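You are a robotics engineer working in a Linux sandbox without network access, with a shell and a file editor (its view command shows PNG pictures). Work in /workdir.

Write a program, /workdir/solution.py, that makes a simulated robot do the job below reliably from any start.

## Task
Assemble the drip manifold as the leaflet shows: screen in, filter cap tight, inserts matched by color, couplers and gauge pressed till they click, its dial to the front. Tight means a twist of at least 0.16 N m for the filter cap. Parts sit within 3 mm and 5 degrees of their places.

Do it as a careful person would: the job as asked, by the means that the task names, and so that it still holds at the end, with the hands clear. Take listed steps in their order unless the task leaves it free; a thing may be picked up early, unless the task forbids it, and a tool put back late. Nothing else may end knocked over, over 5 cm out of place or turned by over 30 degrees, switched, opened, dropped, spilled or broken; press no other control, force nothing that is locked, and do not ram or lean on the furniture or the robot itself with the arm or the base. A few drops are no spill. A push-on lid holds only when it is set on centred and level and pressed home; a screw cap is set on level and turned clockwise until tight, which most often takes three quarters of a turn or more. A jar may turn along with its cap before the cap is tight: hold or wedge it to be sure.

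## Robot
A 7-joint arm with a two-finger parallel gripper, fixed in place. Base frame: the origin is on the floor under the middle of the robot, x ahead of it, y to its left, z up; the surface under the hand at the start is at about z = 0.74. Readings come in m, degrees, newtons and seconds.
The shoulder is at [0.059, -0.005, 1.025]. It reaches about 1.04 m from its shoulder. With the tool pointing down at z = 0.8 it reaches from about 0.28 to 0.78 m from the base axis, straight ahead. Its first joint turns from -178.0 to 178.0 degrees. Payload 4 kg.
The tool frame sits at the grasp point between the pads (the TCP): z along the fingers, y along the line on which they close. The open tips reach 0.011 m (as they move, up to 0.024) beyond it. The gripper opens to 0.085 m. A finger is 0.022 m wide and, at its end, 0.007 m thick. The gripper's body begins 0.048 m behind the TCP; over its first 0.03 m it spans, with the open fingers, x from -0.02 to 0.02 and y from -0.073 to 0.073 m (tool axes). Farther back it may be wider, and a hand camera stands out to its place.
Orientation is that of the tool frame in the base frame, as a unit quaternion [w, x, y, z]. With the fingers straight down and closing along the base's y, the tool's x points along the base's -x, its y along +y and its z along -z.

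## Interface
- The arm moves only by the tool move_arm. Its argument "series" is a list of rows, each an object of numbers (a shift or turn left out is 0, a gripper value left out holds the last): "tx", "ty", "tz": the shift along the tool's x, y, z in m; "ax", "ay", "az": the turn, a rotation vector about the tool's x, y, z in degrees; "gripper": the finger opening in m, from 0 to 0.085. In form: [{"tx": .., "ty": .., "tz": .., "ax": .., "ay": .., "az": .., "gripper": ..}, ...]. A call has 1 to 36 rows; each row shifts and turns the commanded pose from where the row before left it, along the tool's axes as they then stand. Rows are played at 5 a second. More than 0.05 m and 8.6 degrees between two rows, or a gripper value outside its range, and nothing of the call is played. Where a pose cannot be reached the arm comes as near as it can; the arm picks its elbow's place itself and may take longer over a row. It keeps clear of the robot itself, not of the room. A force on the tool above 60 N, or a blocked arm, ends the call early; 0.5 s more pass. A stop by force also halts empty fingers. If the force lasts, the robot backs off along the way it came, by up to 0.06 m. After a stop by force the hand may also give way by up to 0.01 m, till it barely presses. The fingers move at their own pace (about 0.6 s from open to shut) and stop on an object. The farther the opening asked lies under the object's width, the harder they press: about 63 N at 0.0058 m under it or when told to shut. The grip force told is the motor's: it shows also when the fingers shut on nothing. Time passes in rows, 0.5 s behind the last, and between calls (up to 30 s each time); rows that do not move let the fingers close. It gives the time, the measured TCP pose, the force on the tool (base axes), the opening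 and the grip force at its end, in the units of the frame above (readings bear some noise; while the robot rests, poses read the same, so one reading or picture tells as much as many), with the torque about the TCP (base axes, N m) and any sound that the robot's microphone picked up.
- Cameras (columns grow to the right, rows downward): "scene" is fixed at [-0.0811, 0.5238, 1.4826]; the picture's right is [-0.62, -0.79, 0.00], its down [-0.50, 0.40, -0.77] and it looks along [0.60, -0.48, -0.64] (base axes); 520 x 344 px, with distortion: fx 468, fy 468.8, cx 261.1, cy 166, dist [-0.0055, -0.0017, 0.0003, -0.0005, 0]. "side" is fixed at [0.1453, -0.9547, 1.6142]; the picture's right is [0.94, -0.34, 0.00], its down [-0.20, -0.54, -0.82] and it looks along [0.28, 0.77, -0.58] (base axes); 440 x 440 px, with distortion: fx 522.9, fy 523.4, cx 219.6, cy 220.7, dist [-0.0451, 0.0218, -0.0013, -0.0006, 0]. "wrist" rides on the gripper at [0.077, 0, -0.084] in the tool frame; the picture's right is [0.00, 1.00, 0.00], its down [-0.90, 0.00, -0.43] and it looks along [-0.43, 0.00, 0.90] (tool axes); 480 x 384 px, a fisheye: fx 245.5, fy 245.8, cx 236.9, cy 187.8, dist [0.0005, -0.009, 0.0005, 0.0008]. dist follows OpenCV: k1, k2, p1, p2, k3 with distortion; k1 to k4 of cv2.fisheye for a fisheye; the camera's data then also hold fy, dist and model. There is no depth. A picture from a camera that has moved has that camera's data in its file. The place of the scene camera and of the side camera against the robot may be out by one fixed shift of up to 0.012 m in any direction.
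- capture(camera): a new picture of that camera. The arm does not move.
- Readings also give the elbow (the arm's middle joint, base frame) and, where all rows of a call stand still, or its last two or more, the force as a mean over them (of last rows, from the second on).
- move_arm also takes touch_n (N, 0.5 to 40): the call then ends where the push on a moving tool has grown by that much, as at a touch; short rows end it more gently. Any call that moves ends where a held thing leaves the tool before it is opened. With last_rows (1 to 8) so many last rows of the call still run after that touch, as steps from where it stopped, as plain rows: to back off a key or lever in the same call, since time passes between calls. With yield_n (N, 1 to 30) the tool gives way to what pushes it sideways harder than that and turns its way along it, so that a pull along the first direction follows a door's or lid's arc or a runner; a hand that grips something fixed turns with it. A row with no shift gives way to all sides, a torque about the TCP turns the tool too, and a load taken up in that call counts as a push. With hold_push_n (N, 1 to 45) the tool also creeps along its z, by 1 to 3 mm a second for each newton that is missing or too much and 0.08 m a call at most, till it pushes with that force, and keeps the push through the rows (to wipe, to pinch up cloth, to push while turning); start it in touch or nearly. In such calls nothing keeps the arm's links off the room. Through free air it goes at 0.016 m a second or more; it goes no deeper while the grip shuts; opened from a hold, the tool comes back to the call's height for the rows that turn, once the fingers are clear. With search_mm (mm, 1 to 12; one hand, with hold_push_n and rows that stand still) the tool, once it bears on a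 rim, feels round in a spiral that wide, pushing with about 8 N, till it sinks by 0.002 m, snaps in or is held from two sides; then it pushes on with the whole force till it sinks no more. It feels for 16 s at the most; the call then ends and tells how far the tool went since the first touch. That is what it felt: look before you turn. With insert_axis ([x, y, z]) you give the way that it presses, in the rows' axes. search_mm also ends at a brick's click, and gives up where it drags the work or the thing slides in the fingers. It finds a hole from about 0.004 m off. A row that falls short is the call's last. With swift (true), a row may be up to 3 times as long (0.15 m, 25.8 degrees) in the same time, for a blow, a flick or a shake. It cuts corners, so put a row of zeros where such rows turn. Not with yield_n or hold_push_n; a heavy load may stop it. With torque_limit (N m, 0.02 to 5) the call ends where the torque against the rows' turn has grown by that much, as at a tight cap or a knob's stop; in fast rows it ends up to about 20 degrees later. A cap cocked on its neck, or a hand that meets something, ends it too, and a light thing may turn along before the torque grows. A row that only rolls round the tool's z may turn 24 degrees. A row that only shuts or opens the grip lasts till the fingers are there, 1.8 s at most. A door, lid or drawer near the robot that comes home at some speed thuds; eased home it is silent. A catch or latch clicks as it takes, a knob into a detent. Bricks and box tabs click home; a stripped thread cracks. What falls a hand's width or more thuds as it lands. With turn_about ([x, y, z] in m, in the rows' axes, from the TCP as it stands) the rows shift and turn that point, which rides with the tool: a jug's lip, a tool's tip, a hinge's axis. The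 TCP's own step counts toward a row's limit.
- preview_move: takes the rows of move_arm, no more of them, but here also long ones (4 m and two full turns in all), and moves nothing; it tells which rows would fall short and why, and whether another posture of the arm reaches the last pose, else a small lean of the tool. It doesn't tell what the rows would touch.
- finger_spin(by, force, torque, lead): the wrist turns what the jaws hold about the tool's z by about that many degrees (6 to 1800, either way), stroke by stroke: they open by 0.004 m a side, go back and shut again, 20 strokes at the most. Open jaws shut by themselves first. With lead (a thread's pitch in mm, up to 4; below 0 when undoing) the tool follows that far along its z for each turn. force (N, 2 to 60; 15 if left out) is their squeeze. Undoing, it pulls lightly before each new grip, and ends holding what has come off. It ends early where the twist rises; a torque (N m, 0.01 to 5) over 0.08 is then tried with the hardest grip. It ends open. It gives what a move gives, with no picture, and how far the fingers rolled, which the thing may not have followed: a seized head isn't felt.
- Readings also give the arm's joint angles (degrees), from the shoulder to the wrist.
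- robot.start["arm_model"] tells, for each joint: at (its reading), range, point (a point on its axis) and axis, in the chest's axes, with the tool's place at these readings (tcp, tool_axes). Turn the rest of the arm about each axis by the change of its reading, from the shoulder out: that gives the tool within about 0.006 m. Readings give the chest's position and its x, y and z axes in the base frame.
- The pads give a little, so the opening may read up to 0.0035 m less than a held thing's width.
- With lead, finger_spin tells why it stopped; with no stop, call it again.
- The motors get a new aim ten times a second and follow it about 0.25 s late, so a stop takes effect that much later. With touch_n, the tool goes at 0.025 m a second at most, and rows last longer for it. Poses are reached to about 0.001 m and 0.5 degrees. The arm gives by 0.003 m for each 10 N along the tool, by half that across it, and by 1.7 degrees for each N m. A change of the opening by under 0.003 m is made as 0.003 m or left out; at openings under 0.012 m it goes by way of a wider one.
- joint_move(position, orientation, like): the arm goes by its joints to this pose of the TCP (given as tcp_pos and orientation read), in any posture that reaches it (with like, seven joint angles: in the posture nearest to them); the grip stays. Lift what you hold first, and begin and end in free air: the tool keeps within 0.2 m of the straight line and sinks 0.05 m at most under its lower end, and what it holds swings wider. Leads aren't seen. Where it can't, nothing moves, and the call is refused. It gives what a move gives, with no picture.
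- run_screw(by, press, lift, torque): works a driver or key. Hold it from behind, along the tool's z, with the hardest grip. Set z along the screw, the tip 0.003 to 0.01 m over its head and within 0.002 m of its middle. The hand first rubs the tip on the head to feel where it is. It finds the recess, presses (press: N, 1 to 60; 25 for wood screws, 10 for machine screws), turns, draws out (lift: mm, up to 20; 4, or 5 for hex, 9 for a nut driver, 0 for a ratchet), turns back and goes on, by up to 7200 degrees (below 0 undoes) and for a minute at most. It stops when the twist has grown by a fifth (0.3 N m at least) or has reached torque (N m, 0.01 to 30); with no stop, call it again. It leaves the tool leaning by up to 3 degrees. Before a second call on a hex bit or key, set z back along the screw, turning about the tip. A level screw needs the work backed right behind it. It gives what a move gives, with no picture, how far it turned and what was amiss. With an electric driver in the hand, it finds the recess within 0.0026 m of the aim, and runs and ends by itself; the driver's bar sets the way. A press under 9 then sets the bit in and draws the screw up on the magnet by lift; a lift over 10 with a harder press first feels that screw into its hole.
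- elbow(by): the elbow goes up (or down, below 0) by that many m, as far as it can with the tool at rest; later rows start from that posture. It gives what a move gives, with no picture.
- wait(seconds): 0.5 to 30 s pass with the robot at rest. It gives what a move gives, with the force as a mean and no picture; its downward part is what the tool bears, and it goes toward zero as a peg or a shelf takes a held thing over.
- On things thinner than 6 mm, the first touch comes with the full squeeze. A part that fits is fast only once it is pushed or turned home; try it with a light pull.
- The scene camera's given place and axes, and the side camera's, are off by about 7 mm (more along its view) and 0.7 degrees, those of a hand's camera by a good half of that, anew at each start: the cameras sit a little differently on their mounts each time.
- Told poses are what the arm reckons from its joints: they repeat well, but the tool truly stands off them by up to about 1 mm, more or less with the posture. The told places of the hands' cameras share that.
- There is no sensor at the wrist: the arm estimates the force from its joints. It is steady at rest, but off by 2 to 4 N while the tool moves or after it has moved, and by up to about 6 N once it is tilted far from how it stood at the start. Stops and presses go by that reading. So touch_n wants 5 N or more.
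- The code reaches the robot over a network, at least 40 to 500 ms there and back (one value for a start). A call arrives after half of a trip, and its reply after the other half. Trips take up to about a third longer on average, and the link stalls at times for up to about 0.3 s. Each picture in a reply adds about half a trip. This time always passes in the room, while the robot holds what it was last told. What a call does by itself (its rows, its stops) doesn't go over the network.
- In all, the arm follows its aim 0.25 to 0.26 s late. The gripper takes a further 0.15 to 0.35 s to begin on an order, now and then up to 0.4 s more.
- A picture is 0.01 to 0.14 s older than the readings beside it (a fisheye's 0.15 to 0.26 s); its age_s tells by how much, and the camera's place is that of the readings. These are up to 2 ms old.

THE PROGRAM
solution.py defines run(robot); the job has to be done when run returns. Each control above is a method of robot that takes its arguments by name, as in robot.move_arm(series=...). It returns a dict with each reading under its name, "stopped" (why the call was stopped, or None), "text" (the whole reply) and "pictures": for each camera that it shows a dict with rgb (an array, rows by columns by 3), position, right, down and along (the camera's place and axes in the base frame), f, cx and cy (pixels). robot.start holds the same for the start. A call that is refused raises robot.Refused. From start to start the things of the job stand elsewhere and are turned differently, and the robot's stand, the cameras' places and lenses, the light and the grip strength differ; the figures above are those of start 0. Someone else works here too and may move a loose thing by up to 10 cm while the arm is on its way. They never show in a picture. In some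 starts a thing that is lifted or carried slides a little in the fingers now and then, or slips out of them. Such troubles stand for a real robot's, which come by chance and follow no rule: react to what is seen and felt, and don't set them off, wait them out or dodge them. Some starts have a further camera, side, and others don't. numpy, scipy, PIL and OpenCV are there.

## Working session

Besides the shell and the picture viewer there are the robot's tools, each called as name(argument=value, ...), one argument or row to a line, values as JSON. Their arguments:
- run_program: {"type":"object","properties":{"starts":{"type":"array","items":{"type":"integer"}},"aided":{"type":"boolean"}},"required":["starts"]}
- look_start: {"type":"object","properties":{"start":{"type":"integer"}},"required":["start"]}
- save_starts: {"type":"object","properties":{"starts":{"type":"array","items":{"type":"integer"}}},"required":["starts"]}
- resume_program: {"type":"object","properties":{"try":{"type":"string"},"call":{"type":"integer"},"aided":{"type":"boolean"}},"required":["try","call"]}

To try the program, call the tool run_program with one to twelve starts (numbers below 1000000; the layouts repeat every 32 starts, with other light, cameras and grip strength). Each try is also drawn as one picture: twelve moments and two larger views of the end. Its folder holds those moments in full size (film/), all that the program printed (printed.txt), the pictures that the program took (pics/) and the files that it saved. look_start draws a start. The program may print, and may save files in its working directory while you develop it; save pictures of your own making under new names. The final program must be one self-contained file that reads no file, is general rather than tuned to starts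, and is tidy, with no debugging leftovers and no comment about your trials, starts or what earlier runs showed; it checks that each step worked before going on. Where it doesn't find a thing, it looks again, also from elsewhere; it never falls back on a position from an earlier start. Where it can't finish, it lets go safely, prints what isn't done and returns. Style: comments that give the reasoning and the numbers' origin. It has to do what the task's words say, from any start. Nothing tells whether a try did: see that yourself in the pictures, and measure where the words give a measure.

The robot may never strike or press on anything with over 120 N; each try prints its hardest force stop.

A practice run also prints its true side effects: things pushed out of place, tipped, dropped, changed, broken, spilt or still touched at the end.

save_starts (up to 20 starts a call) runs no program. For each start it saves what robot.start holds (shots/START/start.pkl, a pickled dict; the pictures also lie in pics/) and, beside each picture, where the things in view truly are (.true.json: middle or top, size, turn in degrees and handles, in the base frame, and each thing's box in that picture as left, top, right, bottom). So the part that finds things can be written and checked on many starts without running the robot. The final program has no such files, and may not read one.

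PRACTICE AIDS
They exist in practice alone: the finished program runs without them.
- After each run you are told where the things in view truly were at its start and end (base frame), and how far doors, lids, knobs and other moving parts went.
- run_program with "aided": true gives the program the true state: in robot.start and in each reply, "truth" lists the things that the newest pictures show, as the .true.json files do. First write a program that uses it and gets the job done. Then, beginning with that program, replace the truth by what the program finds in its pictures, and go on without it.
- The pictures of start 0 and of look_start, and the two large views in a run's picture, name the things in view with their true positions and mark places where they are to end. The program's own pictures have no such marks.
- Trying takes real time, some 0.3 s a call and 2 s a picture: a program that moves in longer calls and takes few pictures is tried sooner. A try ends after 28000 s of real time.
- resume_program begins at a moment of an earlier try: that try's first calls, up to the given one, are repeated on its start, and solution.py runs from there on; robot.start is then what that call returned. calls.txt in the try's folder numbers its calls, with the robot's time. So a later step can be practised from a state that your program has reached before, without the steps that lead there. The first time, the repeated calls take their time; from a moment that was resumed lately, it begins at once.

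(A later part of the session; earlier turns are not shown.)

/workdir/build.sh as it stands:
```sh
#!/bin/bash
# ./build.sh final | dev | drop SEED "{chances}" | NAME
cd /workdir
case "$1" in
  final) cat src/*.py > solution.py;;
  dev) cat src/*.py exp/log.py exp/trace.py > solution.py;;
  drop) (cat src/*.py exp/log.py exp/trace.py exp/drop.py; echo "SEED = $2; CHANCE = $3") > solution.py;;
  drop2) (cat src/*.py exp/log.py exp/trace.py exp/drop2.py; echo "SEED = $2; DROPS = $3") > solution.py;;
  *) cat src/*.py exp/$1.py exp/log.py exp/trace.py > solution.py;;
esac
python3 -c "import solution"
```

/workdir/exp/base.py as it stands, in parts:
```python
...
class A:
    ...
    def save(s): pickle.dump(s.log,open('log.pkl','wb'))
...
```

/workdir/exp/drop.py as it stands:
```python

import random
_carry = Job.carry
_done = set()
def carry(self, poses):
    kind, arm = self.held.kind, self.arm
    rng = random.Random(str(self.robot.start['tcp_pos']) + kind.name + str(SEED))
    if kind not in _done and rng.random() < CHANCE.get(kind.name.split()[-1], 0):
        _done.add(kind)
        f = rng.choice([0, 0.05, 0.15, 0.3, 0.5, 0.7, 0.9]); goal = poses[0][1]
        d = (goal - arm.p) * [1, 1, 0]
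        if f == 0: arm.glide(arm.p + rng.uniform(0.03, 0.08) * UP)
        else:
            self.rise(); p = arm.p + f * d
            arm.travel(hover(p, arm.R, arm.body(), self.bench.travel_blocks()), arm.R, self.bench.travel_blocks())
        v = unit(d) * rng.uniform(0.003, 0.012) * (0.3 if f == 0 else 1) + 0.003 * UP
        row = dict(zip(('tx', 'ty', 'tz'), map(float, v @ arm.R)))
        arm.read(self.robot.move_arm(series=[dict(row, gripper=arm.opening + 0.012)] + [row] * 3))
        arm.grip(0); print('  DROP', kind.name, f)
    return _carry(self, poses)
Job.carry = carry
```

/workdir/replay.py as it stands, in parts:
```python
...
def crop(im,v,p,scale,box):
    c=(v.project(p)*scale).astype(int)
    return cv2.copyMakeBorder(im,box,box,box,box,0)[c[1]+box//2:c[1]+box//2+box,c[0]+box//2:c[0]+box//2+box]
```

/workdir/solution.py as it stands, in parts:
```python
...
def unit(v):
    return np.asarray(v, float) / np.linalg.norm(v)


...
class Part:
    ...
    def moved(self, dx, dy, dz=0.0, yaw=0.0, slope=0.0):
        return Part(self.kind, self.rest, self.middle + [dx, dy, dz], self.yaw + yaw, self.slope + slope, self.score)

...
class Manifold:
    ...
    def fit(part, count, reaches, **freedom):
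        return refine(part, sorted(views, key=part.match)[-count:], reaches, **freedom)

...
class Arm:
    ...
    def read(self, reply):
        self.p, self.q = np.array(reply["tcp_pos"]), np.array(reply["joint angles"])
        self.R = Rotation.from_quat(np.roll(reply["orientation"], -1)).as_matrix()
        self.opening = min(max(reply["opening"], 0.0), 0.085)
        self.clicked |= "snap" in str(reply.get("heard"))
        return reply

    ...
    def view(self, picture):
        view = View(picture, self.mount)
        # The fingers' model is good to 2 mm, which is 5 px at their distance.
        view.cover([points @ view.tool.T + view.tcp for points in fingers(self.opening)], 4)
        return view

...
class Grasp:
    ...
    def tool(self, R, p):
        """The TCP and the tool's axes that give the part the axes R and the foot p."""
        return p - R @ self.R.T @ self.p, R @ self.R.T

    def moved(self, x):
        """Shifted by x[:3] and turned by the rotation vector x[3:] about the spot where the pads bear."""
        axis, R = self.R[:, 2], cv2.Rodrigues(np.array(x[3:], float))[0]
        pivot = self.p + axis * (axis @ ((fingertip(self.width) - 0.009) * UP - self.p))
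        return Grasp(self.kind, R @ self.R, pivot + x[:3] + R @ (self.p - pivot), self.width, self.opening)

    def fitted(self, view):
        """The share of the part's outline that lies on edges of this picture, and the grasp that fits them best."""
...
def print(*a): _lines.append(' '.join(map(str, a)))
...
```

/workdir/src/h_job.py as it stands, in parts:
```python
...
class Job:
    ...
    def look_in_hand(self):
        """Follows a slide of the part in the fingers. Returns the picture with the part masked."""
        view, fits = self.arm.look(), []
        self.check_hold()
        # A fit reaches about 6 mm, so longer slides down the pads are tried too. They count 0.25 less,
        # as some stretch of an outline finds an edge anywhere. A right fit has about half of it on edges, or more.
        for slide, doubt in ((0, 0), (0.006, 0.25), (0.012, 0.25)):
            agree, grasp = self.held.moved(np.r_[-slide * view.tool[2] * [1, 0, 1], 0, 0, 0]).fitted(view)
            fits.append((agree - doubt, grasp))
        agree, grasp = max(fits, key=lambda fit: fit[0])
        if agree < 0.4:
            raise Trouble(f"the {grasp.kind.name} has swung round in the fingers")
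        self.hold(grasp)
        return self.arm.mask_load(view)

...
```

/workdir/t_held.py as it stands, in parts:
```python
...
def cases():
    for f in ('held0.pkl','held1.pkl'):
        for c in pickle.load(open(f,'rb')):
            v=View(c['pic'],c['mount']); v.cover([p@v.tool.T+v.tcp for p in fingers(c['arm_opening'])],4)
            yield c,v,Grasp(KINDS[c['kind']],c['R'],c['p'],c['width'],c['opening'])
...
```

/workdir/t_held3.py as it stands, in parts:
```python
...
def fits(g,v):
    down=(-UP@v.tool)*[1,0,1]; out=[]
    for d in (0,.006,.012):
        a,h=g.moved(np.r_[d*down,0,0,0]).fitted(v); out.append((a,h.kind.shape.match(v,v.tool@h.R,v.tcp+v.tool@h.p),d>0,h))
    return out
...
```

View /workdir/m33602.png

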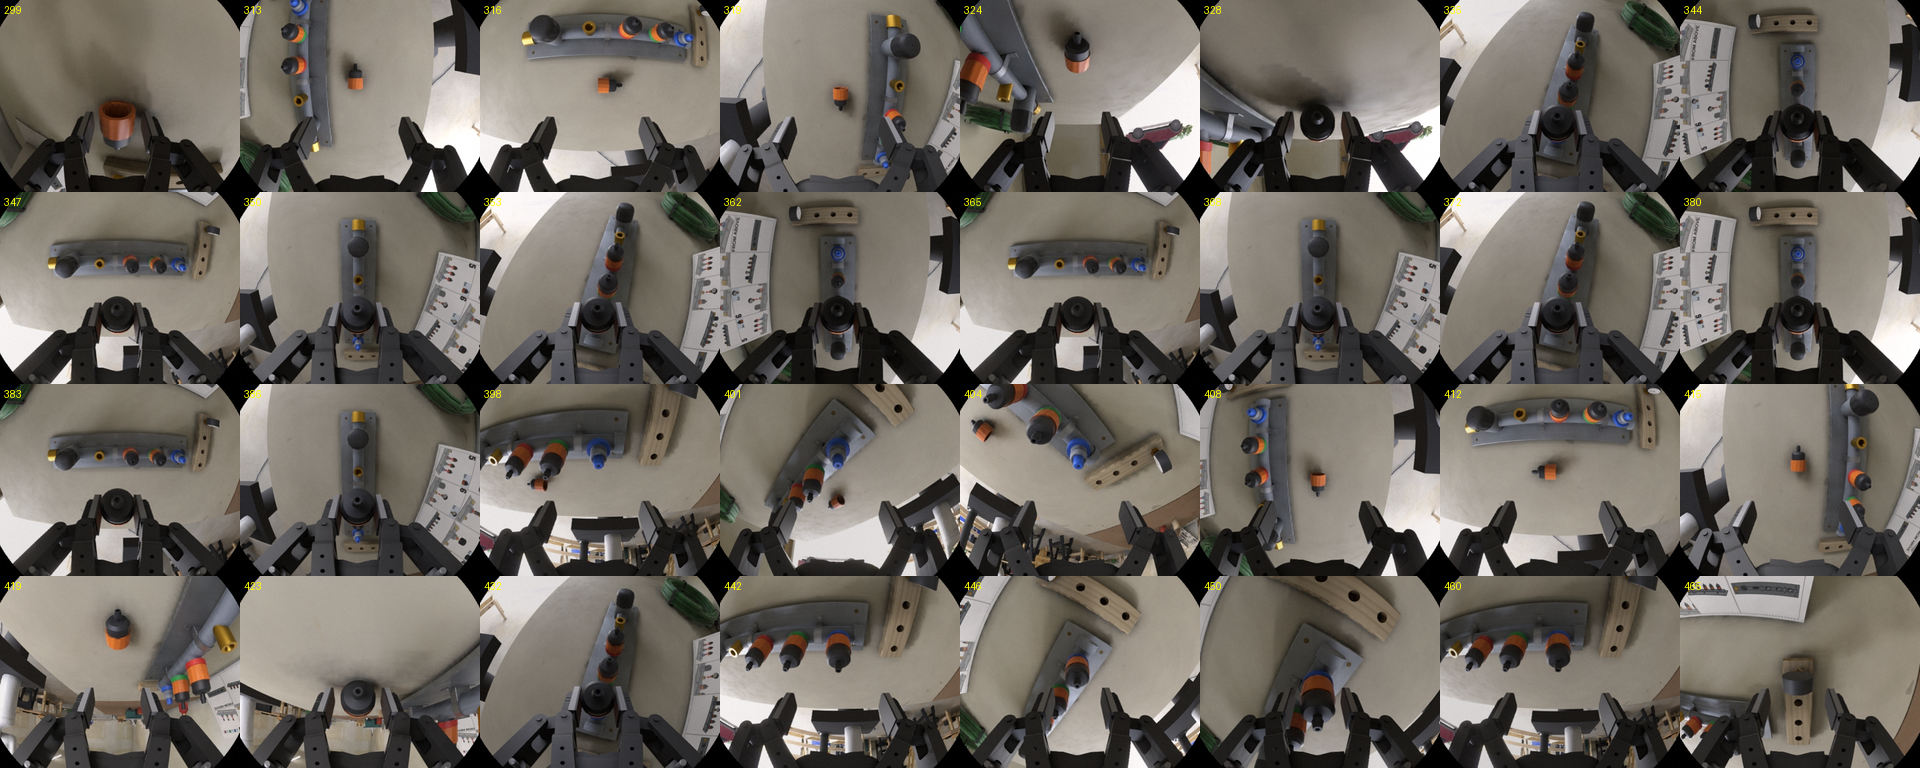

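run_program(
  starts=[33602,6056],
  aided=true,
)

```text
start 33602: the program ran to its end; ended at 1160 s after 453 calls; force stops 0; side effects: none; picture: runs/045_start33602/film.png
truly, at the start (base frame, m): filter screen middle [0.541, 0.429, 0.775], turned 55.0 degrees; red flow insert middle [0.7, -0.032, 0.761], turned -90.0 degrees; green flow insert middle [0.608, -0.032, 0.761], turned -90.0 degrees; blue flow insert middle [0.654, -0.032, 0.761], turned -90.0 degrees; filter cap middle [0.699, 0.517, 0.762], turned -87.0 degrees; pressure gauge middle [0.752, -0.032, 0.781], turned -90.0 degrees; hose coupler middle [0.54, -0.109, 0.768], turned -83.0 degrees; hose coupler middle [0.644, -0.117, 0.756], turned 127.0 degrees; hose coupler middle [0.752, -0.128, 0.756], turned 177.0 degrees; parts holder middle [0.68, -0.032, 0.751], turned -90.0 degrees
truly, at the end (base frame, m): filter screen middle [0.64, 0.366, 0.807], turned 41.0 degrees; red flow insert middle [0.64, 0.21, 0.816], turned -75.0 degrees; green flow insert middle [0.64, 0.145, 0.816], turned -75.0 degrees; blue flow insert middle [0.64, 0.08, 0.816], turned -75.0 degrees; filter cap middle [0.64, 0.365, 0.826], turned -98.0 degrees; pressure gauge middle [0.64, 0.285, 0.828], turned -88.0 degrees; hose coupler middle [0.64, 0.21, 0.826], turned -54.0 degrees; hose coupler middle [0.64, 0.145, 0.826], turned -180.0 degrees; hose coupler middle [0.64, 0.08, 0.826], turned -165.0 degrees; drip manifold middle [0.64, 0.24, 0.779], turned -90.0 degrees; leaflet middle [0.967, 0.148, 0.873], turned -100.0 degrees; parts holder middle [0.679, -0.031, 0.751], turned -90.0 degrees
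the hose coupler won't go into its port 9 fitted
calls 454 pics 85 cpu 121

start 6056: the program ran to its end; ended at 904 s after 361 calls; force stops 0; side effects: none; picture: runs/045_start6056/film.png
truly, at the start (base frame, m): filter screen middle [0.51, 0.468, 0.775], turned -114.0 degrees; red flow insert middle [0.642, -0.072, 0.761], turned -87.0 degrees; green flow insert middle [0.55, -0.077, 0.761], turned -87.0 degrees; blue flow insert middle [0.596, -0.074, 0.761], turned -87.0 degrees; filter cap middle [0.575, 0.518, 0.762], turned -73.0 degrees; pressure gauge middle [0.694, -0.069, 0.781], turned -87.0 degrees; hose coupler middle [0.466, -0.044, 0.768], turned -66.0 degrees; hose coupler middle [0.648, -0.202, 0.768], turned -59.0 degrees; hose coupler middle [0.683, -0.14, 0.756], turned -107.0 degrees; parts holder middle [0.622, -0.073, 0.751], turned -87.0 degrees; drip manifold middle [0.59, 0.19, 0.779], turned -90.0 degrees
truly, at the end (base frame, m): filter screen middle [0.59, 0.314, 0.807], turned -130.0 degrees; red flow insert middle [0.59, 0.16, 0.816], turned -72.0 degrees; green flow insert middle [0.59, 0.095, 0.816], turned -57.0 degrees; blue flow insert middle [0.59, 0.03, 0.816], turned -72.0 degrees; filter cap middle [0.59, 0.315, 0.826], turned -88.0 degrees; pressure gauge middle [0.59, 0.235, 0.828], turned -91.0 degrees; hose coupler middle [0.59, 0.16, 0.826], turned -52.0 degrees; hose coupler middle [0.59, 0.03, 0.826], turned 2.0 degrees; hose coupler middle [0.59, 0.095, 0.826], turned 178.0 degrees; drip manifold middle [0.59, 0.19, 0.779], turned -90.0 degrees; leaflet middle [0.87, 0.093, 0.873], turned -94.0 degrees; parts holder middle [0.621, -0.073, 0.751], turned -87.0 degrees
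the hose coupler is not where it was 9 fitted
calls 362 pics 67 cpu 107
```

```bash
cd /workdir && ./build.sh final && grep -n "hose coupler fitted" runs/045_start33602/trace.txt | tr '\n' ' '; a=$(grep -n "hose coupler fitted" runs/045_start33602/trace.txt | sed -n 2p | cut -d: -f1); b=$(grep -n "hose coupler fitted" runs/045_start33602/trace.txt | sed -n 3p | cut -d: -f1); sed -n "${a},${b}p" runs/045_start33602/trace.txt | cut -c1-175 | grep -v "      port"
```

```text
74:hose coupler fitted 93:hose coupler fitted 139:hose coupler fitted hose coupler fitted
    [249] find hose coupler at [ 0.7513 -0.1281  0.7562] (1, -3, 0, np.float64(0.87), 'vs truth [-0.7 -0.1  0.2] tilt 90 yaw 177.0')
    [253] confirm hose coupler score 0.69 (agree 0.83) moved [ 0.2 -0.3 -0.2] vs truth [-0.5 -0.3  0. ] tilt 90 yaw 177.0
    [257] confirm hose coupler score 0.59 (agree 0.83) moved [0.3 0.2 0. ] vs truth [-0.2 -0.2  0.1] tilt 90 yaw 177.0
    [259] take t15 r-15 lean 90 open 0.0324 off [-0.5  0.   0.4] q [-13  59  -1  65  -3  42 -77]
    [265] lower short 0.3 xy [0.2 0.2] F [-1.0, 0.1, 6.6]
    [267] set_down 
    [277] find hose coupler at [0.52   0.2433 0.7557] (1, 180, 0, np.float64(0.87), 'vs truth [ 1.   0.3 -0.3] tilt 90 yaw 0.0')
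    [281] confirm hose coupler score 0.56 (agree 0.79) moved [-0.1  0.3 -0.1] vs truth [ 0.9  0.6 -0.4] tilt 90 yaw 0.0
    [285] confirm hose coupler score 0.57 (agree 0.81) moved [-0.1 -0.7  0.1] vs truth [ 0.8 -0.1 -0.3] tilt 90 yaw 0.0
    [287] take t40L r0 lean 50 open 0.0340 off [-0.6  0.  -0. ] q [  3  51  -3 104 -65  42 -39]
    [293] look_in_hand fits [0.56 0.82 0.38] t50 r0 vs truth [ 0.4 -0.1 -6.7] tilt 0 yaw -165.0
    [296] lower short -6.9 xy [0.1 0.1] F [1.5, -1.1, 6.4]
    [307] relocate (array([0.6403, 0.2407, 0.7396]), np.float64(-90.04914841162982))
    [310] look_in_hand fits [0.85 0.54 0.48] t50 r0 vs truth [ 0.3 -0.3 -6.2] tilt 0 yaw -165.0
    [313] lower short -6.6 xy [ 0.  -0.3] F [0.3, -1.2, 7.0]
    [324] relocate (array([0.6403, 0.2406, 0.7396]), np.float64(-90.05737569119069))
    [327] look_in_hand fits [0.82 0.41 0.49] t50 r0 vs truth [ 0.   0.4 -6.6] tilt 0 yaw -165.0
    [330] lower short -6.6 xy [ 0.5 -0.4] F [0.5, -1.1, 6.2]
    [341] relocate (array([0.6404, 0.2407, 0.7397]), np.float64(-90.08220909141839))
  the hose coupler won't go into its port
    [344] lower short -0.6 xy [0.3 1. ] F [-0.1, -0.6, 0.3]
    [346] set_down 
    [358] inspect none
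    [368] find hose coupler at [0.5148 0.2486 0.7559] (1, 0, 0, np.float64(0.81), 'vs truth [-0.2  0.6 -0.1] tilt 90 yaw -180.0')
    [372] confirm hose coupler score 0.73 (agree 0.80) moved [ 0.3 -0.7 -0.3] vs truth [ 0.1 -0.  -0.4] tilt 90 yaw -180.0
    [376] confirm hose coupler score 0.80 (agree 0.88) moved [-0.2  0.7  0.2] vs truth [-0.1  0.7 -0.3] tilt 90 yaw -180.0
    [377] take t40L r0 lean 50 open 0.0340 off [ 0.7  0.  -0.7] q [45 67  0 60 28 84 35]
    [383] look_in_hand fits [0.79 0.8  0.6 ] t50 r0 vs truth [-0.4 -0.7  0.8] tilt 0 yaw -165.0
    [385] lower short 1.1 xy [-0.3  0.4] F [0.6, -0.4, 4.5]
    [393] inspect score 0.76 over home 1.4 yaw 0.0 vs truth [0.2 0.5 0. ] tilt 0 yaw -164.0
    [397] confirm hose coupler score 0.72 (agree 0.83) moved [ 0.2 -0.4 -0.3] vs truth [ 0.4  0.1 -0.3] tilt 0 yaw -164.0
    [401] confirm hose coupler score 0.70 (agree 0.83) moved [ 0.1 -0.1  0.6] vs truth [ 0.5 -0.   0.3] tilt 0 yaw -164.0
    [402] take t0 r0 lean 0 open 0.0329 off [ 0.3  0.  -0.4] q [  9  49   2  72  -2  60 -67]
   [403] move_arm ['heard: snap']
    [404] push 20 N snap True moved [-0.2  0.1 -1.6] F [1.2, -1.5, 20.5] -> [2.1, 0.1, 3.2]
    [410] inspect score 0.78 over home 0.1 yaw 0.0 vs truth [ 0.2  0.6 -0.2] tilt 0 yaw -165.0
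hose coupler fitted
```

```bash
cd /workdir && python - <<'E'
s=open('src/h_job.py').read()
old="""        # as some stretch of an outline finds an edge anywhere. A right fit has about half of it on edges, or more.
        for slide, doubt in ((0, 0), (0.006, 0.25), (0.012, 0.25)):
            agree, grasp = self.held.moved(np.r_[-slide * view.tool[2] * [1, 0, 1], 0, 0, 0]).fitted(view)
            fits.append((agree - doubt, grasp))
        agree, grasp = max(fits, key=lambda fit: fit[0])
        if agree < 0.4:
"""
new="""        # as some stretch of an outline finds an edge anywhere. From within 25 degrees of straight above,
        # a slide runs along the line of sight and is left to be felt.
        from_above = unit(view.eye - view.tcp)[2] > 0.9
        for slide in [0] if from_above else [0, 0.006, 0.012]:
            agree, grasp = self.held.moved(np.r_[-slide * view.tool[2] * [1, 0, 1], 0, 0, 0]).fitted(view)
            fits.append((agree - (0.25 if slide else 0), grasp))
        agree, grasp = max(fits, key=lambda fit: fit[0])
        if agree < 0.4:  # a right fit has about half of the outline on edges, or more
"""
assert old in s
open('src/h_job.py','w').write(s.replace(old,new))
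E
./build.sh final; awk 'length>130' solution.py | wc -l
cat > t_above.py <<'E'
import glob,pickle,re,numpy as np
# in-hand fits of all traced runs: nominal agreement by lean
rows=[]
for f in glob.glob('runs/03[4-9]_*/trace.txt')+glob.glob('runs/04*/trace.txt'):
    inj=False
    for l in open(f):
        if 'INJ' in l: inj=True
        m=re.search(r'look_in_hand fits \[(.*?)\] t(\d+)(L?) .*truth \[(.*?)\]',l)
        if m:
            if not inj: rows.append((int(m[2])*(-1 if m[3] else 1),[float(x) for x in m[1].split()],[float(x) for x in m[4].split()]))
            inj=False
for name,sel in (('from above',lambda t:t>=17),('other',lambda t:t<17)):
    R=[r for r in rows if sel(r[0])]; A=np.array([r[1] for r in R])
    print(name,len(R),'nominal',np.sort(A[:,0])[:5],'slide wins',[(r[0],r[1],r[2]) for r in R if max(r[1][1:])-.25>r[1][0]],'margin',np.sort(A[:,0]-A[:,1:].max(1)+.25)[:5].round(2))
E
python t_above.py; cat > t_above2.py <<'E'
from t_held import *
out={}
for c,v,g in cases():
    if unit(v.eye-v.tcp)[2]>0.9: out.setdefault(c['kind'].split()[-1],[]).append(round(g.fitted(v)[0],2))
print({k:sorted(v) for k,v in out.items()})
E
python t_above2.py
```

```text
0
from above 10 nominal [0.56 0.69 0.72 0.73 0.73] slide wins [(50, [0.56, 0.82, 0.38], [0.4, -0.1, -6.7])] margin [-0.01  0.16  0.21  0.22  0.24]
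other 65 nominal [0.52 0.68 0.71 0.73 0.75] slide wins [] margin [0.14 0.18 0.19 0.19 0.21]
{'cap': [0.81, 0.87], 'coupler': [0.78, 0.79, 0.97], 'screen': [0.6], 'gauge': [0.77, 0.95]}
```

```bash
cd /workdir && cp solution.py final_solution.py && md5sum solution.py
```

```text
cad0ddcbf7f07c8766a20d570f6e4c17  solution.py
```

run_program(
  starts=[33602],
)

```text
start 33602: the program ran to its end; ended at 908 s after 363 calls; force stops 0; side effects: none; picture: runs/046_start33602/film.png
truly, at the start (base frame, m): filter screen middle [0.541, 0.429, 0.775], turned 55.0 degrees; red flow insert middle [0.7, -0.032, 0.761], turned -90.0 degrees; green flow insert middle [0.608, -0.032, 0.761], turned -90.0 degrees; blue flow insert middle [0.654, -0.032, 0.761], turned -90.0 degrees; filter cap middle [0.699, 0.517, 0.762], turned -87.0 degrees; pressure gauge middle [0.752, -0.032, 0.781], turned -90.0 degrees; hose coupler middle [0.54, -0.109, 0.768], turned -83.0 degrees; hose coupler middle [0.644, -0.117, 0.756], turned 127.0 degrees; hose coupler middle [0.752, -0.128, 0.756], turned 177.0 degrees; parts holder middle [0.68, -0.032, 0.751], turned -90.0 degrees
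truly, at the end (base frame, m): filter screen middle [0.639, 0.366, 0.807], turned 41.0 degrees; red flow insert middle [0.64, 0.211, 0.816], turned -74.0 degrees; green flow insert middle [0.64, 0.145, 0.816], turned -74.0 degrees; blue flow insert middle [0.64, 0.08, 0.816], turned -75.0 degrees; filter cap middle [0.64, 0.365, 0.826], turned -113.0 degrees; pressure gauge middle [0.64, 0.285, 0.828], turned -89.0 degrees; hose coupler middle [0.64, 0.21, 0.826], turned -54.0 degrees; hose coupler middle [0.64, 0.145, 0.826], turned 180.0 degrees; hose coupler middle [0.64, 0.08, 0.826], turned -164.0 degrees; drip manifold middle [0.64, 0.24, 0.779], turned -90.0 degrees; leaflet middle [0.967, 0.148, 0.873], turned -100.0 degrees; parts holder middle [0.68, -0.032, 0.751], turned -90.0 degrees
filter screen fitted
filter cap fitted
red insert fitted
green insert fitted
blue insert fitted
hose coupler fitted
hose coupler fitted
hose coupler fitted
pressure gauge fitted
```

run_program(
  starts=[145619,156820,168021,179222,190423,201625,212826,224028,235231,246402,257608,268806],
)

```text
start 145619: the program ran to its end; ended at 726 s after 337 calls; force stops 0; side effects: none; picture: runs/047_start145619/film.png
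truly, at the start (base frame, m): filter screen middle [0.541, 0.261, 0.775], turned -98.0 degrees; red flow insert middle [0.662, -0.175, 0.761], turned -93.0 degrees; green flow insert middle [0.57, -0.17, 0.761], turned -93.0 degrees; blue flow insert middle [0.616, -0.173, 0.761], turned -93.0 degrees; filter cap middle [0.647, 0.417, 0.762], turned -72.0 degrees; pressure gauge middle [0.714, -0.178, 0.781], turned -93.0 degrees; hose coupler middle [0.488, -0.235, 0.756], turned 35.0 degrees; hose coupler middle [0.628, -0.314, 0.768], turned -56.0 degrees; hose coupler middle [0.701, -0.3, 0.768], turned -121.0 degrees; drip manifold middle [0.64, 0.09, 0.779], turned -90.0 degrees
truly, at the end (base frame, m): filter screen middle [0.639, 0.216, 0.807], turned -113.0 degrees; red flow insert middle [0.64, 0.061, 0.816], turned -78.0 degrees; green flow insert middle [0.64, -0.004, 0.816], turned -78.0 degrees; blue flow insert middle [0.64, -0.069, 0.816], turned -78.0 degrees; filter cap middle [0.64, 0.215, 0.826], turned -81.0 degrees; pressure gauge middle [0.64, 0.135, 0.828], turned -90.0 degrees; hose coupler middle [0.64, 0.06, 0.826], turned 33.0 degrees; hose coupler middle [0.64, -0.005, 0.826], turned -86.0 degrees; hose coupler middle [0.64, -0.07, 0.826], turned -47.0 degrees; drip manifold middle [0.64, 0.09, 0.779], turned -90.0 degrees; leaflet middle [0.962, 0.014, 0.873], turned -93.0 degrees; parts holder middle [0.641, -0.174, 0.751], turned -93.0 degrees
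filter screen fitted
  the filter cap is not where it was
filter cap fitted
red insert fitted
green insert fitted
blue insert fitted
hose coupler fitted
hose coupler fitted
hose coupler fitted
pressure gauge fitted

start 156820: the program ran to its end; ended at 733 s after 297 calls; force stops 0; side effects: none; picture: runs/047_start156820/film.png
truly, at the start (base frame, m): filter screen middle [0.639, 0.267, 0.775], turned 159.0 degrees; red flow insert middle [0.614, -0.123, 0.761], turned -96.0 degrees; green flow insert middle [0.523, -0.114, 0.761], turned -96.0 degrees; blue flow insert middle [0.569, -0.118, 0.761], turned -96.0 degrees; filter cap middle [0.57, 0.455, 0.762], turned -102.0 degrees; pressure gauge middle [0.666, -0.128, 0.781], turned -96.0 degrees; hose coupler middle [0.459, -0.138, 0.768], turned -100.0 degrees; hose coupler middle [0.557, -0.226, 0.768], turned -118.0 degrees; hose coupler middle [0.644, -0.213, 0.756], turned -15.0 degrees; parts holder middle [0.595, -0.121, 0.751], turned -96.0 degrees; leaflet middle [0.809, 0.003, 0.873], turned -91.0 degrees; drip manifold middle [0.54, 0.14, 0.779], turned -90.0 degrees
truly, at the end (base frame, m): filter screen middle [0.54, 0.265, 0.807], turned 159.0 degrees; red flow insert middle [0.54, 0.11, 0.816], turned -64.0 degrees; green flow insert middle [0.54, 0.045, 0.816], turned -79.0 degrees; blue flow insert middle [0.54, -0.019, 0.816], turned -80.0 degrees; filter cap middle [0.54, 0.265, 0.826], turned -112.0 degrees; pressure gauge middle [0.54, 0.185, 0.828], turned -91.0 degrees; hose coupler middle [0.54, 0.11, 0.826], turned -70.0 degrees; hose coupler middle [0.54, 0.045, 0.826], turned -27.0 degrees; hose coupler middle [0.54, -0.02, 0.826], turned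 -141.0 degrees; drip manifold middle [0.54, 0.14, 0.779], turned -90.0 degrees; leaflet middle [0.809, 0.003, 0.873], turned -91.0 degrees; parts holder middle [0.594, -0.121, 0.751], turned -96.0 degrees
filter screen fitted
filter cap fitted
red insert fitted
green insert fitted
blue insert fitted
hose coupler fitted
hose coupler fitted
hose coupler fitted
pressure gauge fitted

start 168021: the program ran to its end; ended at 739 s after 306 calls; force stops 0; side effects: none; picture: runs/047_start168021/film.png
truly, at the start (base frame, m): filter screen middle [0.485, 0.395, 0.775], turned -152.0 degrees; red flow insert middle [0.619, -0.024, 0.761], turned -94.0 degrees; green flow insert middle [0.527, -0.018, 0.761], turned -94.0 degrees; blue flow insert middle [0.573, -0.021, 0.761], turned -94.0 degrees; filter cap middle [0.627, 0.537, 0.762], turned -18.0 degrees; pressure gauge middle [0.671, -0.028, 0.781], turned -94.0 degrees; hose coupler middle [0.46, -0.065, 0.768], turned -92.0 degrees; hose coupler middle [0.592, -0.173, 0.756], turned 169.0 degrees; hose coupler middle [0.679, -0.117, 0.768], turned -62.0 degrees
truly, at the end (base frame, m): filter screen middle [0.589, 0.365, 0.807], turned -167.0 degrees; red flow insert middle [0.59, 0.21, 0.816], turned -80.0 degrees; green flow insert middle [0.59, 0.146, 0.816], turned -80.0 degrees; blue flow insert middle [0.59, 0.08, 0.816], turned -79.0 degrees; filter cap middle [0.59, 0.365, 0.826], turned -31.0 degrees; pressure gauge middle [0.59, 0.285, 0.828], turned -90.0 degrees; hose coupler middle [0.59, 0.21, 0.826], turned -61.0 degrees; hose coupler middle [0.59, 0.145, 0.826], turned -179.0 degrees; hose coupler middle [0.59, 0.08, 0.826], turned 27.0 degrees; drip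 manifold middle [0.59, 0.24, 0.779], turned -90.0 degrees; leaflet middle [0.908, 0.18, 0.873], turned -96.0 degrees; parts holder middle [0.599, -0.023, 0.751], turned -94.0 degrees
filter screen fitted
filter cap fitted
red insert fitted
green insert fitted
blue insert fitted
hose coupler fitted
hose coupler fitted
hose coupler fitted
pressure gauge fitted

start 179222: the program ran to its end; ended at 703 s after 335 calls; force stops 0; side effects: none; picture: runs/047_start179222/film.png
truly, at the start (base frame, m): filter screen middle [0.491, 0.364, 0.775], turned -43.0 degrees; red flow insert middle [0.618, -0.129, 0.761], turned -92.0 degrees; green flow insert middle [0.526, -0.127, 0.761], turned -92.0 degrees; blue flow insert middle [0.572, -0.128, 0.761], turned -92.0 degrees; filter cap middle [0.628, 0.435, 0.762], turned -169.0 degrees; pressure gauge middle [0.67, -0.131, 0.781], turned -92.0 degrees; hose coupler middle [0.436, -0.141, 0.756], turned -57.0 degrees; hose coupler middle [0.557, -0.216, 0.756], turned -37.0 degrees; hose coupler middle [0.674, -0.258, 0.768], turned -98.0 degrees; drip manifold middle [0.59, 0.14, 0.779], turned -90.0 degrees; parts holder middle [0.598, -0.129, 0.751], turned -92.0 degrees; leaflet middle [0.873, 0.058, 0.873], turned -82.0 degrees
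truly, at the end (base frame, m): filter screen middle [0.59, 0.265, 0.807], turned -59.0 degrees; red flow insert middle [0.59, 0.11, 0.816], turned -61.0 degrees; green flow insert middle [0.59, 0.045, 0.816], turned -76.0 degrees; blue flow insert middle [0.59, -0.02, 0.816], turned -77.0 degrees; filter cap middle [0.59, 0.265, 0.826], turned -163.0 degrees; pressure gauge middle [0.59, 0.185, 0.828], turned -91.0 degrees; hose coupler middle [0.59, 0.11, 0.826], turned 30.0 degrees; hose coupler middle [0.59, 0.045, 0.826], turned 179.0 degrees; hose coupler middle [0.59, -0.02, 0.826], turned -128.0 degrees; drip manifold middle [0.59, 0.14, 0.779], turned -90.0 degrees; leaflet middle [0.873, 0.058, 0.873], turned -82.0 degrees; parts holder middle [0.598, -0.129, 0.751], turned -92.0 degrees
filter screen fitted
filter cap fitted
red insert fitted
green insert fitted
blue insert fitted
hose coupler fitted
hose coupler fitted
hose coupler fitted
pressure gauge fitted

start 190423: the program ran to its end; ended at 756 s after 335 calls; force stops 0; side effects: none; picture: runs/047_start190423/film.png
truly, at the start (base frame, m): filter screen middle [0.555, 0.378, 0.775], turned 175.0 degrees; red flow insert middle [0.692, -0.181, 0.761], turned -95.0 degrees; green flow insert middle [0.6, -0.172, 0.761], turned -95.0 degrees; blue flow insert middle [0.646, -0.177, 0.761], turned -95.0 degrees; filter cap middle [0.692, 0.419, 0.762], turned -3.0 degrees; pressure gauge middle [0.743, -0.186, 0.781], turned -95.0 degrees; hose coupler middle [0.499, -0.262, 0.768], turned -65.0 degrees; hose coupler middle [0.607, -0.26, 0.756], turned 180.0 degrees; hose coupler middle [0.702, -0.246, 0.768], turned -95.0 degrees; parts holder middle [0.672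, -0.179, 0.751], turned -95.0 degrees
truly, at the end (base frame, m): filter screen middle [0.64, 0.215, 0.807], turned 160.0 degrees; red flow insert middle [0.641, 0.06, 0.816], turned -79.0 degrees; green flow insert middle [0.641, -0.005, 0.816], turned -80.0 degrees; blue flow insert middle [0.641, -0.07, 0.816], turned -80.0 degrees; filter cap middle [0.64, 0.215, 0.826], turned -14.0 degrees; pressure gauge middle [0.641, 0.135, 0.828], turned -89.0 degrees; hose coupler middle [0.641, 0.06, 0.826], turned -36.0 degrees; hose coupler middle [0.641, -0.005, 0.826], turned -177.0 degrees; hose coupler middle [0.641, -0.07, 0.826], turned -63.0 degrees; drip manifold middle [0.641, 0.09, 0.779], turned -90.0 degrees; leaflet middle [0.898, 0.032, 0.873], turned -92.0 degrees; parts holder middle [0.671, -0.179, 0.751], turned -95.0 degrees
filter screen fitted
filter cap fitted
red insert fitted
green insert fitted
blue insert fitted
hose coupler fitted
hose coupler fitted
hose coupler fitted
pressure gauge fitted

start 201625: the program ran to its end; ended at 704 s after 339 calls; force stops 0; side effects: none; picture: runs/047_start201625/film.png
truly, at the start (base frame, m): filter screen middle [0.478, 0.502, 0.775], turned -52.0 degrees; red flow insert middle [0.625, -0.064, 0.761], turned -91.0 degrees; green flow insert middle [0.533, -0.063, 0.761], turned -91.0 degrees; blue flow insert middle [0.579, -0.063, 0.761], turned -91.0 degrees; filter cap middle [0.64, 0.502, 0.762], turned 149.0 degrees; pressure gauge middle [0.677, -0.065, 0.781], turned -91.0 degrees; hose coupler middle [0.518, -0.149, 0.768], turned -71.0 degrees; hose coupler middle [0.605, -0.185, 0.756], turned -100.0 degrees; hose coupler middle [0.688, -0.151, 0.756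], turned 165.0 degrees; parts holder middle [0.605, -0.064, 0.751], turned -91.0 degrees; drip manifold middle [0.59, 0.19, 0.779], turned -90.0 degrees
truly, at the end (base frame, m): filter screen middle [0.59, 0.315, 0.807], turned -67.0 degrees; red flow insert middle [0.59, 0.16, 0.816], turned -76.0 degrees; green flow insert middle [0.59, 0.095, 0.816], turned -60.0 degrees; blue flow insert middle [0.591, 0.03, 0.816], turned -91.0 degrees; filter cap middle [0.591, 0.315, 0.826], turned 139.0 degrees; pressure gauge middle [0.591, 0.235, 0.828], turned -91.0 degrees; hose coupler middle [0.59, 0.16, 0.826], turned -41.0 degrees; hose coupler middle [0.59, 0.095, 0.826], turned -178.0 degrees; hose coupler middle [0.59, 0.03, 0.826], turned -166.0 degrees; drip manifold middle [0.59, 0.19, 0.779], turned -90.0 degrees; parts holder middle [0.604, -0.064, 0.751], turned -91.0 degrees; leaflet middle [0.905, 0.078, 0.873], turned -110.0 degrees
filter screen fitted
filter cap fitted
red insert fitted
green insert fitted
blue insert fitted
hose coupler fitted
hose coupler fitted
hose coupler fitted
pressure gauge fitted

start 212826: the program ran to its end; ended at 690 s after 316 calls; force stops 0; side effects: none; picture: runs/047_start212826/film.png
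truly, at the start (base frame, m): filter screen middle [0.554, 0.488, 0.775], turned -105.0 degrees; red flow insert middle [0.661, -0.027, 0.761], turned -92.0 degrees; green flow insert middle [0.569, -0.024, 0.761], turned -92.0 degrees; blue flow insert middle [0.615, -0.025, 0.761], turned -92.0 degrees; filter cap middle [0.643, 0.528, 0.762], turned 18.0 degrees; pressure gauge middle [0.713, -0.028, 0.781], turned -92.0 degrees; hose coupler middle [0.431, -0.075, 0.768], turned -119.0 degrees; hose coupler middle [0.58, -0.14, 0.756], turned -141.0 degrees; hose coupler middle [0.75, -0.094, 0.768], turned -63.0 degrees; parts holder middle [0.641, -0.026, 0.751], turned -92.0 degrees
truly, at the end (base frame, m): filter screen middle [0.59, 0.365, 0.807], turned -119.0 degrees; red flow insert middle [0.59, 0.21, 0.816], turned -76.0 degrees; green flow insert middle [0.59, 0.145, 0.816], turned -77.0 degrees; blue flow insert middle [0.59, 0.08, 0.816], turned -77.0 degrees; filter cap middle [0.59, 0.365, 0.826], turned 8.0 degrees; pressure gauge middle [0.59, 0.285, 0.828], turned -89.0 degrees; hose coupler middle [0.59, 0.21, 0.826], turned -90.0 degrees; hose coupler middle [0.59, 0.145, 0.826], turned -179.0 degrees; hose coupler middle [0.59, 0.08, 0.826], turned 13.0 degrees; drip manifold middle [0.59, 0.24, 0.779], turned -90.0 degrees; leaflet middle [0.908, 0.16, 0.873], turned -88.0 degrees; parts holder middle [0.641, -0.026, 0.751], turned -92.0 degrees
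filter screen fitted
filter cap fitted
red insert fitted
green insert fitted
blue insert fitted
hose coupler fitted
hose coupler fitted
hose coupler fitted
pressure gauge fitted

start 224028: the program ran to its end; ended at 762 s after 302 calls; force stops 0; side effects: none; picture: runs/047_start224028/film.png
truly, at the start (base frame, m): filter screen middle [0.57, 0.457, 0.775], turned 176.0 degrees; red flow insert middle [0.633, -0.131, 0.761], turned -93.0 degrees; green flow insert middle [0.541, -0.127, 0.761], turned -93.0 degrees; blue flow insert middle [0.587, -0.129, 0.761], turned -93.0 degrees; filter cap middle [0.629, 0.394, 0.762], turned -91.0 degrees; pressure gauge middle [0.685, -0.134, 0.781], turned -93.0 degrees; hose coupler middle [0.509, -0.223, 0.756], turned 159.0 degrees; hose coupler middle [0.569, -0.243, 0.768], turned -94.0 degrees; hose coupler middle [0.646, -0.216, 0.768], turned -73.0 degrees; parts holder middle [0.613, -0.13, 0.751], turned -93.0 degrees; drip manifold middle [0.59, 0.14, 0.779], turned -90.0 degrees
truly, at the end (base frame, m): filter screen middle [0.59, 0.265, 0.807], turned 161.0 degrees; red flow insert middle [0.59, 0.11, 0.816], turned -62.0 degrees; green flow insert middle [0.59, 0.045, 0.816], turned -78.0 degrees; blue flow insert middle [0.59, -0.02, 0.816], turned -78.0 degrees; filter cap middle [0.59, 0.265, 0.826], turned -104.0 degrees; pressure gauge middle [0.59, 0.185, 0.828], turned -86.0 degrees; hose coupler middle [0.59, 0.11, 0.826], turned 46.0 degrees; hose coupler middle [0.59, 0.045, 0.826], turned -7.0 degrees; hose coupler middle [0.59, -0.02, 0.826], turned -138.0 degrees; drip manifold middle [0.59, 0.14, 0.779], turned -90.0 degrees; leaflet middle [0.891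, -0.01, 0.873], turned -77.0 degrees; parts holder middle [0.612, -0.13, 0.751], turned -93.0 degrees
filter screen fitted
filter cap fitted
red insert fitted
green insert fitted
blue insert fitted
hose coupler fitted
hose coupler fitted
hose coupler fitted
pressure gauge fitted

start 235231: the program ran to its end; ended at 852 s after 391 calls; force stops 0; side effects: none; picture: runs/047_start235231/film.png
truly, at the start (base frame, m): filter screen middle [0.405, 0.371, 0.775], turned -91.0 degrees; red flow insert middle [0.555, -0.126, 0.761], turned -90.0 degrees; green flow insert middle [0.463, -0.127, 0.761], turned -90.0 degrees; blue flow insert middle [0.509, -0.127, 0.761], turned -90.0 degrees; filter cap middle [0.586, 0.446, 0.762], turned -87.0 degrees; pressure gauge middle [0.607, -0.126, 0.781], turned -90.0 degrees; hose coupler middle [0.452, -0.224, 0.756], turned 88.0 degrees; hose coupler middle [0.67, -0.147, 0.768], turned -103.0 degrees; hose coupler middle [0.73, -0.238, 0.756], turned 56.0 degrees; drip manifold middle [0.54, 0.14, 0.779], turned -90.0 degrees
truly, at the end (base frame, m): filter screen middle [0.539, 0.265, 0.807], turned -106.0 degrees; red flow insert middle [0.54, 0.11, 0.816], turned -60.0 degrees; green flow insert middle [0.54, 0.045, 0.816], turned -74.0 degrees; blue flow insert middle [0.54, -0.02, 0.816], turned -74.0 degrees; filter cap middle [0.54, 0.265, 0.826], turned -76.0 degrees; pressure gauge middle [0.54, 0.185, 0.828], turned -91.0 degrees; hose coupler middle [0.54, 0.11, 0.826], turned 30.0 degrees; hose coupler middle [0.54, 0.045, 0.826], turned -13.0 degrees; hose coupler middle [0.54, -0.02, 0.826], turned -151.0 degrees; drip manifold middle [0.54, 0.14, 0.779], turned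 -90.0 degrees; leaflet middle [0.833, 0.058, 0.873], turned -92.0 degrees; parts holder middle [0.535, -0.127, 0.751], turned -90.0 degrees
filter screen fitted
  the filter cap is not where it was
filter cap fitted
red insert fitted
green insert fitted
blue insert fitted
hose coupler fitted
hose coupler fitted
hose coupler fitted
pressure gauge fitted

start 246402: the program ran to its end; ended at 1026 s after 420 calls; force stops 0; side effects: none; picture: runs/047_start246402/film.png
truly, at the start (base frame, m): filter screen middle [0.541, 0.429, 0.775], turned 55.0 degrees; red flow insert middle [0.7, -0.032, 0.761], turned -90.0 degrees; green flow insert middle [0.608, -0.032, 0.761], turned -90.0 degrees; blue flow insert middle [0.654, -0.032, 0.761], turned -90.0 degrees; filter cap middle [0.699, 0.517, 0.762], turned -87.0 degrees; pressure gauge middle [0.752, -0.032, 0.781], turned -90.0 degrees; hose coupler middle [0.54, -0.109, 0.768], turned -83.0 degrees; hose coupler middle [0.644, -0.117, 0.756], turned 127.0 degrees; hose coupler middle [0.752, -0.128, 0.756], turned 177.0 degrees; parts holder middle [0.68, -0.032, 0.751], turned -90.0 degrees
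truly, at the end (base frame, m): filter screen middle [0.64, 0.365, 0.807], turned 41.0 degrees; red flow insert middle [0.64, 0.211, 0.816], turned -74.0 degrees; green flow insert middle [0.64, 0.145, 0.816], turned -76.0 degrees; blue flow insert middle [0.64, 0.08, 0.816], turned -75.0 degrees; filter cap middle [0.64, 0.365, 0.826], turned -99.0 degrees; pressure gauge middle [0.64, 0.285, 0.828], turned -87.0 degrees; hose coupler middle [0.64, 0.21, 0.826], turned -54.0 degrees; hose coupler middle [0.64, 0.145, 0.826], turned -180.0 degrees; hose coupler middle [0.64, 0.08, 0.826], turned -165.0 degrees; drip manifold middle [0.64, 0.24, 0.779], turned -90.0 degrees; leaflet middle [0.967, 0.148, 0.873], turned -100.0 degrees; parts holder middle [0.679, -0.031, 0.751], turned -90.0 degrees
filter screen fitted
filter cap fitted
red insert fitted
green insert fitted
blue insert fitted
hose coupler fitted
  the hose coupler is not in the fingers as it should be
  the hose coupler is not where it was
hose coupler fitted
hose coupler fitted
pressure gauge fitted

start 257608: the program ran to its end; ended at 730 s after 340 calls; force stops 0; side effects: none; picture: runs/047_start257608/film.png
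truly, at the start (base frame, m): filter screen middle [0.51, 0.468, 0.775], turned -114.0 degrees; red flow insert middle [0.642, -0.071, 0.761], turned -87.0 degrees; green flow insert middle [0.55, -0.077, 0.761], turned -87.0 degrees; blue flow insert middle [0.596, -0.074, 0.761], turned -87.0 degrees; filter cap middle [0.574, 0.518, 0.762], turned -73.0 degrees; pressure gauge middle [0.694, -0.068, 0.781], turned -87.0 degrees; hose coupler middle [0.466, -0.044, 0.768], turned -66.0 degrees; hose coupler middle [0.648, -0.201, 0.768], turned -59.0 degrees; hose coupler middle [0.683, -0.14, 0.756], turned -107.0 degrees
truly, at the end (base frame, m): filter screen middle [0.589, 0.315, 0.807], turned -130.0 degrees; red flow insert middle [0.59, 0.16, 0.816], turned -71.0 degrees; green flow insert middle [0.59, 0.096, 0.816], turned -56.0 degrees; blue flow insert middle [0.59, 0.03, 0.816], turned -72.0 degrees; filter cap middle [0.59, 0.315, 0.826], turned -85.0 degrees; pressure gauge middle [0.59, 0.235, 0.828], turned -90.0 degrees; hose coupler middle [0.59, 0.16, 0.826], turned -52.0 degrees; hose coupler middle [0.59, 0.095, 0.826], turned 17.0 degrees; hose coupler middle [0.59, 0.03, 0.826], turned -114.0 degrees; drip manifold middle [0.59, 0.19, 0.779], turned -90.0 degrees; leaflet middle [0.87, 0.093, 0.873], turned -93.0 degrees; parts holder middle [0.622, -0.072, 0.751], turned -87.0 degrees
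filter screen fitted
filter cap fitted
red insert fitted
green insert fitted
blue insert fitted
hose coupler fitted
hose coupler fitted
hose coupler fitted
pressure gauge fitted

start 268806: the program ran to its end; ended at 819 s after 367 calls; force stops 0; side effects: none; picture: runs/047_start268806/film.png
truly, at the start (base frame, m): filter screen middle [0.458, -0.226, 0.775], turned -106.0 degrees; red flow insert middle [0.24, -0.645, 0.761], turned -142.0 degrees; green flow insert middle [0.184, -0.572, 0.761], turned -142.0 degrees; blue flow insert middle [0.212, -0.609, 0.761], turned -142.0 degrees; filter cap middle [0.647, -0.272, 0.762], turned -135.0 degrees; pressure gauge middle [0.272, -0.686, 0.781], turned -142.0 degrees; hose coupler middle [0.133, -0.501, 0.768], turned -145.0 degrees; hose coupler middle [0.144, -0.684, 0.756], turned 133.0 degrees; hose coupler middle [0.259, -0.762, 0.768], turned -138.0 degrees; parts holder middle [0.228, -0.629, 0.751], turned -142.0 degrees
truly, at the end (base frame, m): filter screen middle [0.498, -0.335, 0.807], turned -120.0 degrees; red flow insert middle [0.389, -0.446, 0.816], turned -128.0 degrees; green flow insert middle [0.343, -0.492, 0.816], turned -128.0 degrees; blue flow insert middle [0.297, -0.538, 0.816], turned -139.0 degrees; filter cap middle [0.498, -0.336, 0.826], turned -162.0 degrees; pressure gauge middle [0.442, -0.393, 0.828], turned -136.0 degrees; hose coupler middle [0.389, -0.446, 0.826], turned -130.0 degrees; hose coupler middle [0.343, -0.492, 0.826], turned 136.0 degrees; hose coupler middle [0.297, -0.538, 0.826], turned -63.0 degrees; drip manifold middle [0.41, -0.424, 0.779], turned -135.0 degrees; leaflet middle [0.568, -0.673, 0.873], turned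 -139.0 degrees; parts holder middle [0.228, -0.629, 0.751], turned -143.0 degrees
filter screen fitted
  the filter cap is not where it was
filter cap fitted
red insert fitted
green insert fitted
blue insert fitted
hose coupler fitted
hose coupler fitted
hose coupler fitted
pressure gauge fitted
```

```bash
cd /workdir && md5sum solution.py runs/047_start246402/solution.py && python - <<'E'
from PIL import Image, ImageDraw
import glob
fs=sorted(glob.glob('runs/047_start246402/pics/*wrist.png'))
W,H=240,192
sel=fs[39:63]
im=Image.new('RGB',(W*8,H*3+400))
for i,f in enumerate(sel):
    a=Image.open(f).resize((W,H),Image.LANCZOS); ImageDraw.Draw(a).text((4,4),f.split('/')[-1][:3],fill='yellow')
    im.paste(a,((i%8)*W,(i//8)*H))
im.paste(Image.open('runs/047_start246402/film.png').crop((0,600,1280,1000)),(0,H*3))
im.paste(Image.open(sorted(glob.glob('runs/047_start224028/pics/*wrist.png'))[-1]),(1300,H*3))
im.save('m246402.png')
E
python - <<'E'
import ast,re
src=open('/workdir/solution.py').read(); t=ast.parse(src)
names=[n.name for n in ast.walk(t) if isinstance(n,(ast.FunctionDef,ast.ClassDef))]+[x.id for n in t.body if isinstance(n,ast.Assign) for tt in n.targets for x in ast.walk(tt) if isinstance(x,ast.Name)]
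print('unused',[n for n in set(names) if len(re.findall(r'\b'+n+r'\b',src))<2 and not n.startswith('__')])
print(re.findall(r'(?i)truth|pickle|open\(|debug|trial|aided',src), max(map(len,src.split('\n'))), src.count('\n'))
E
```

```text
cad0ddcbf7f07c8766a20d570f6e4c17  solution.py
cad0ddcbf7f07c8766a20d570f6e4c17  runs/047_start246402/solution.py
unused ['run']
[] 130 1678
```

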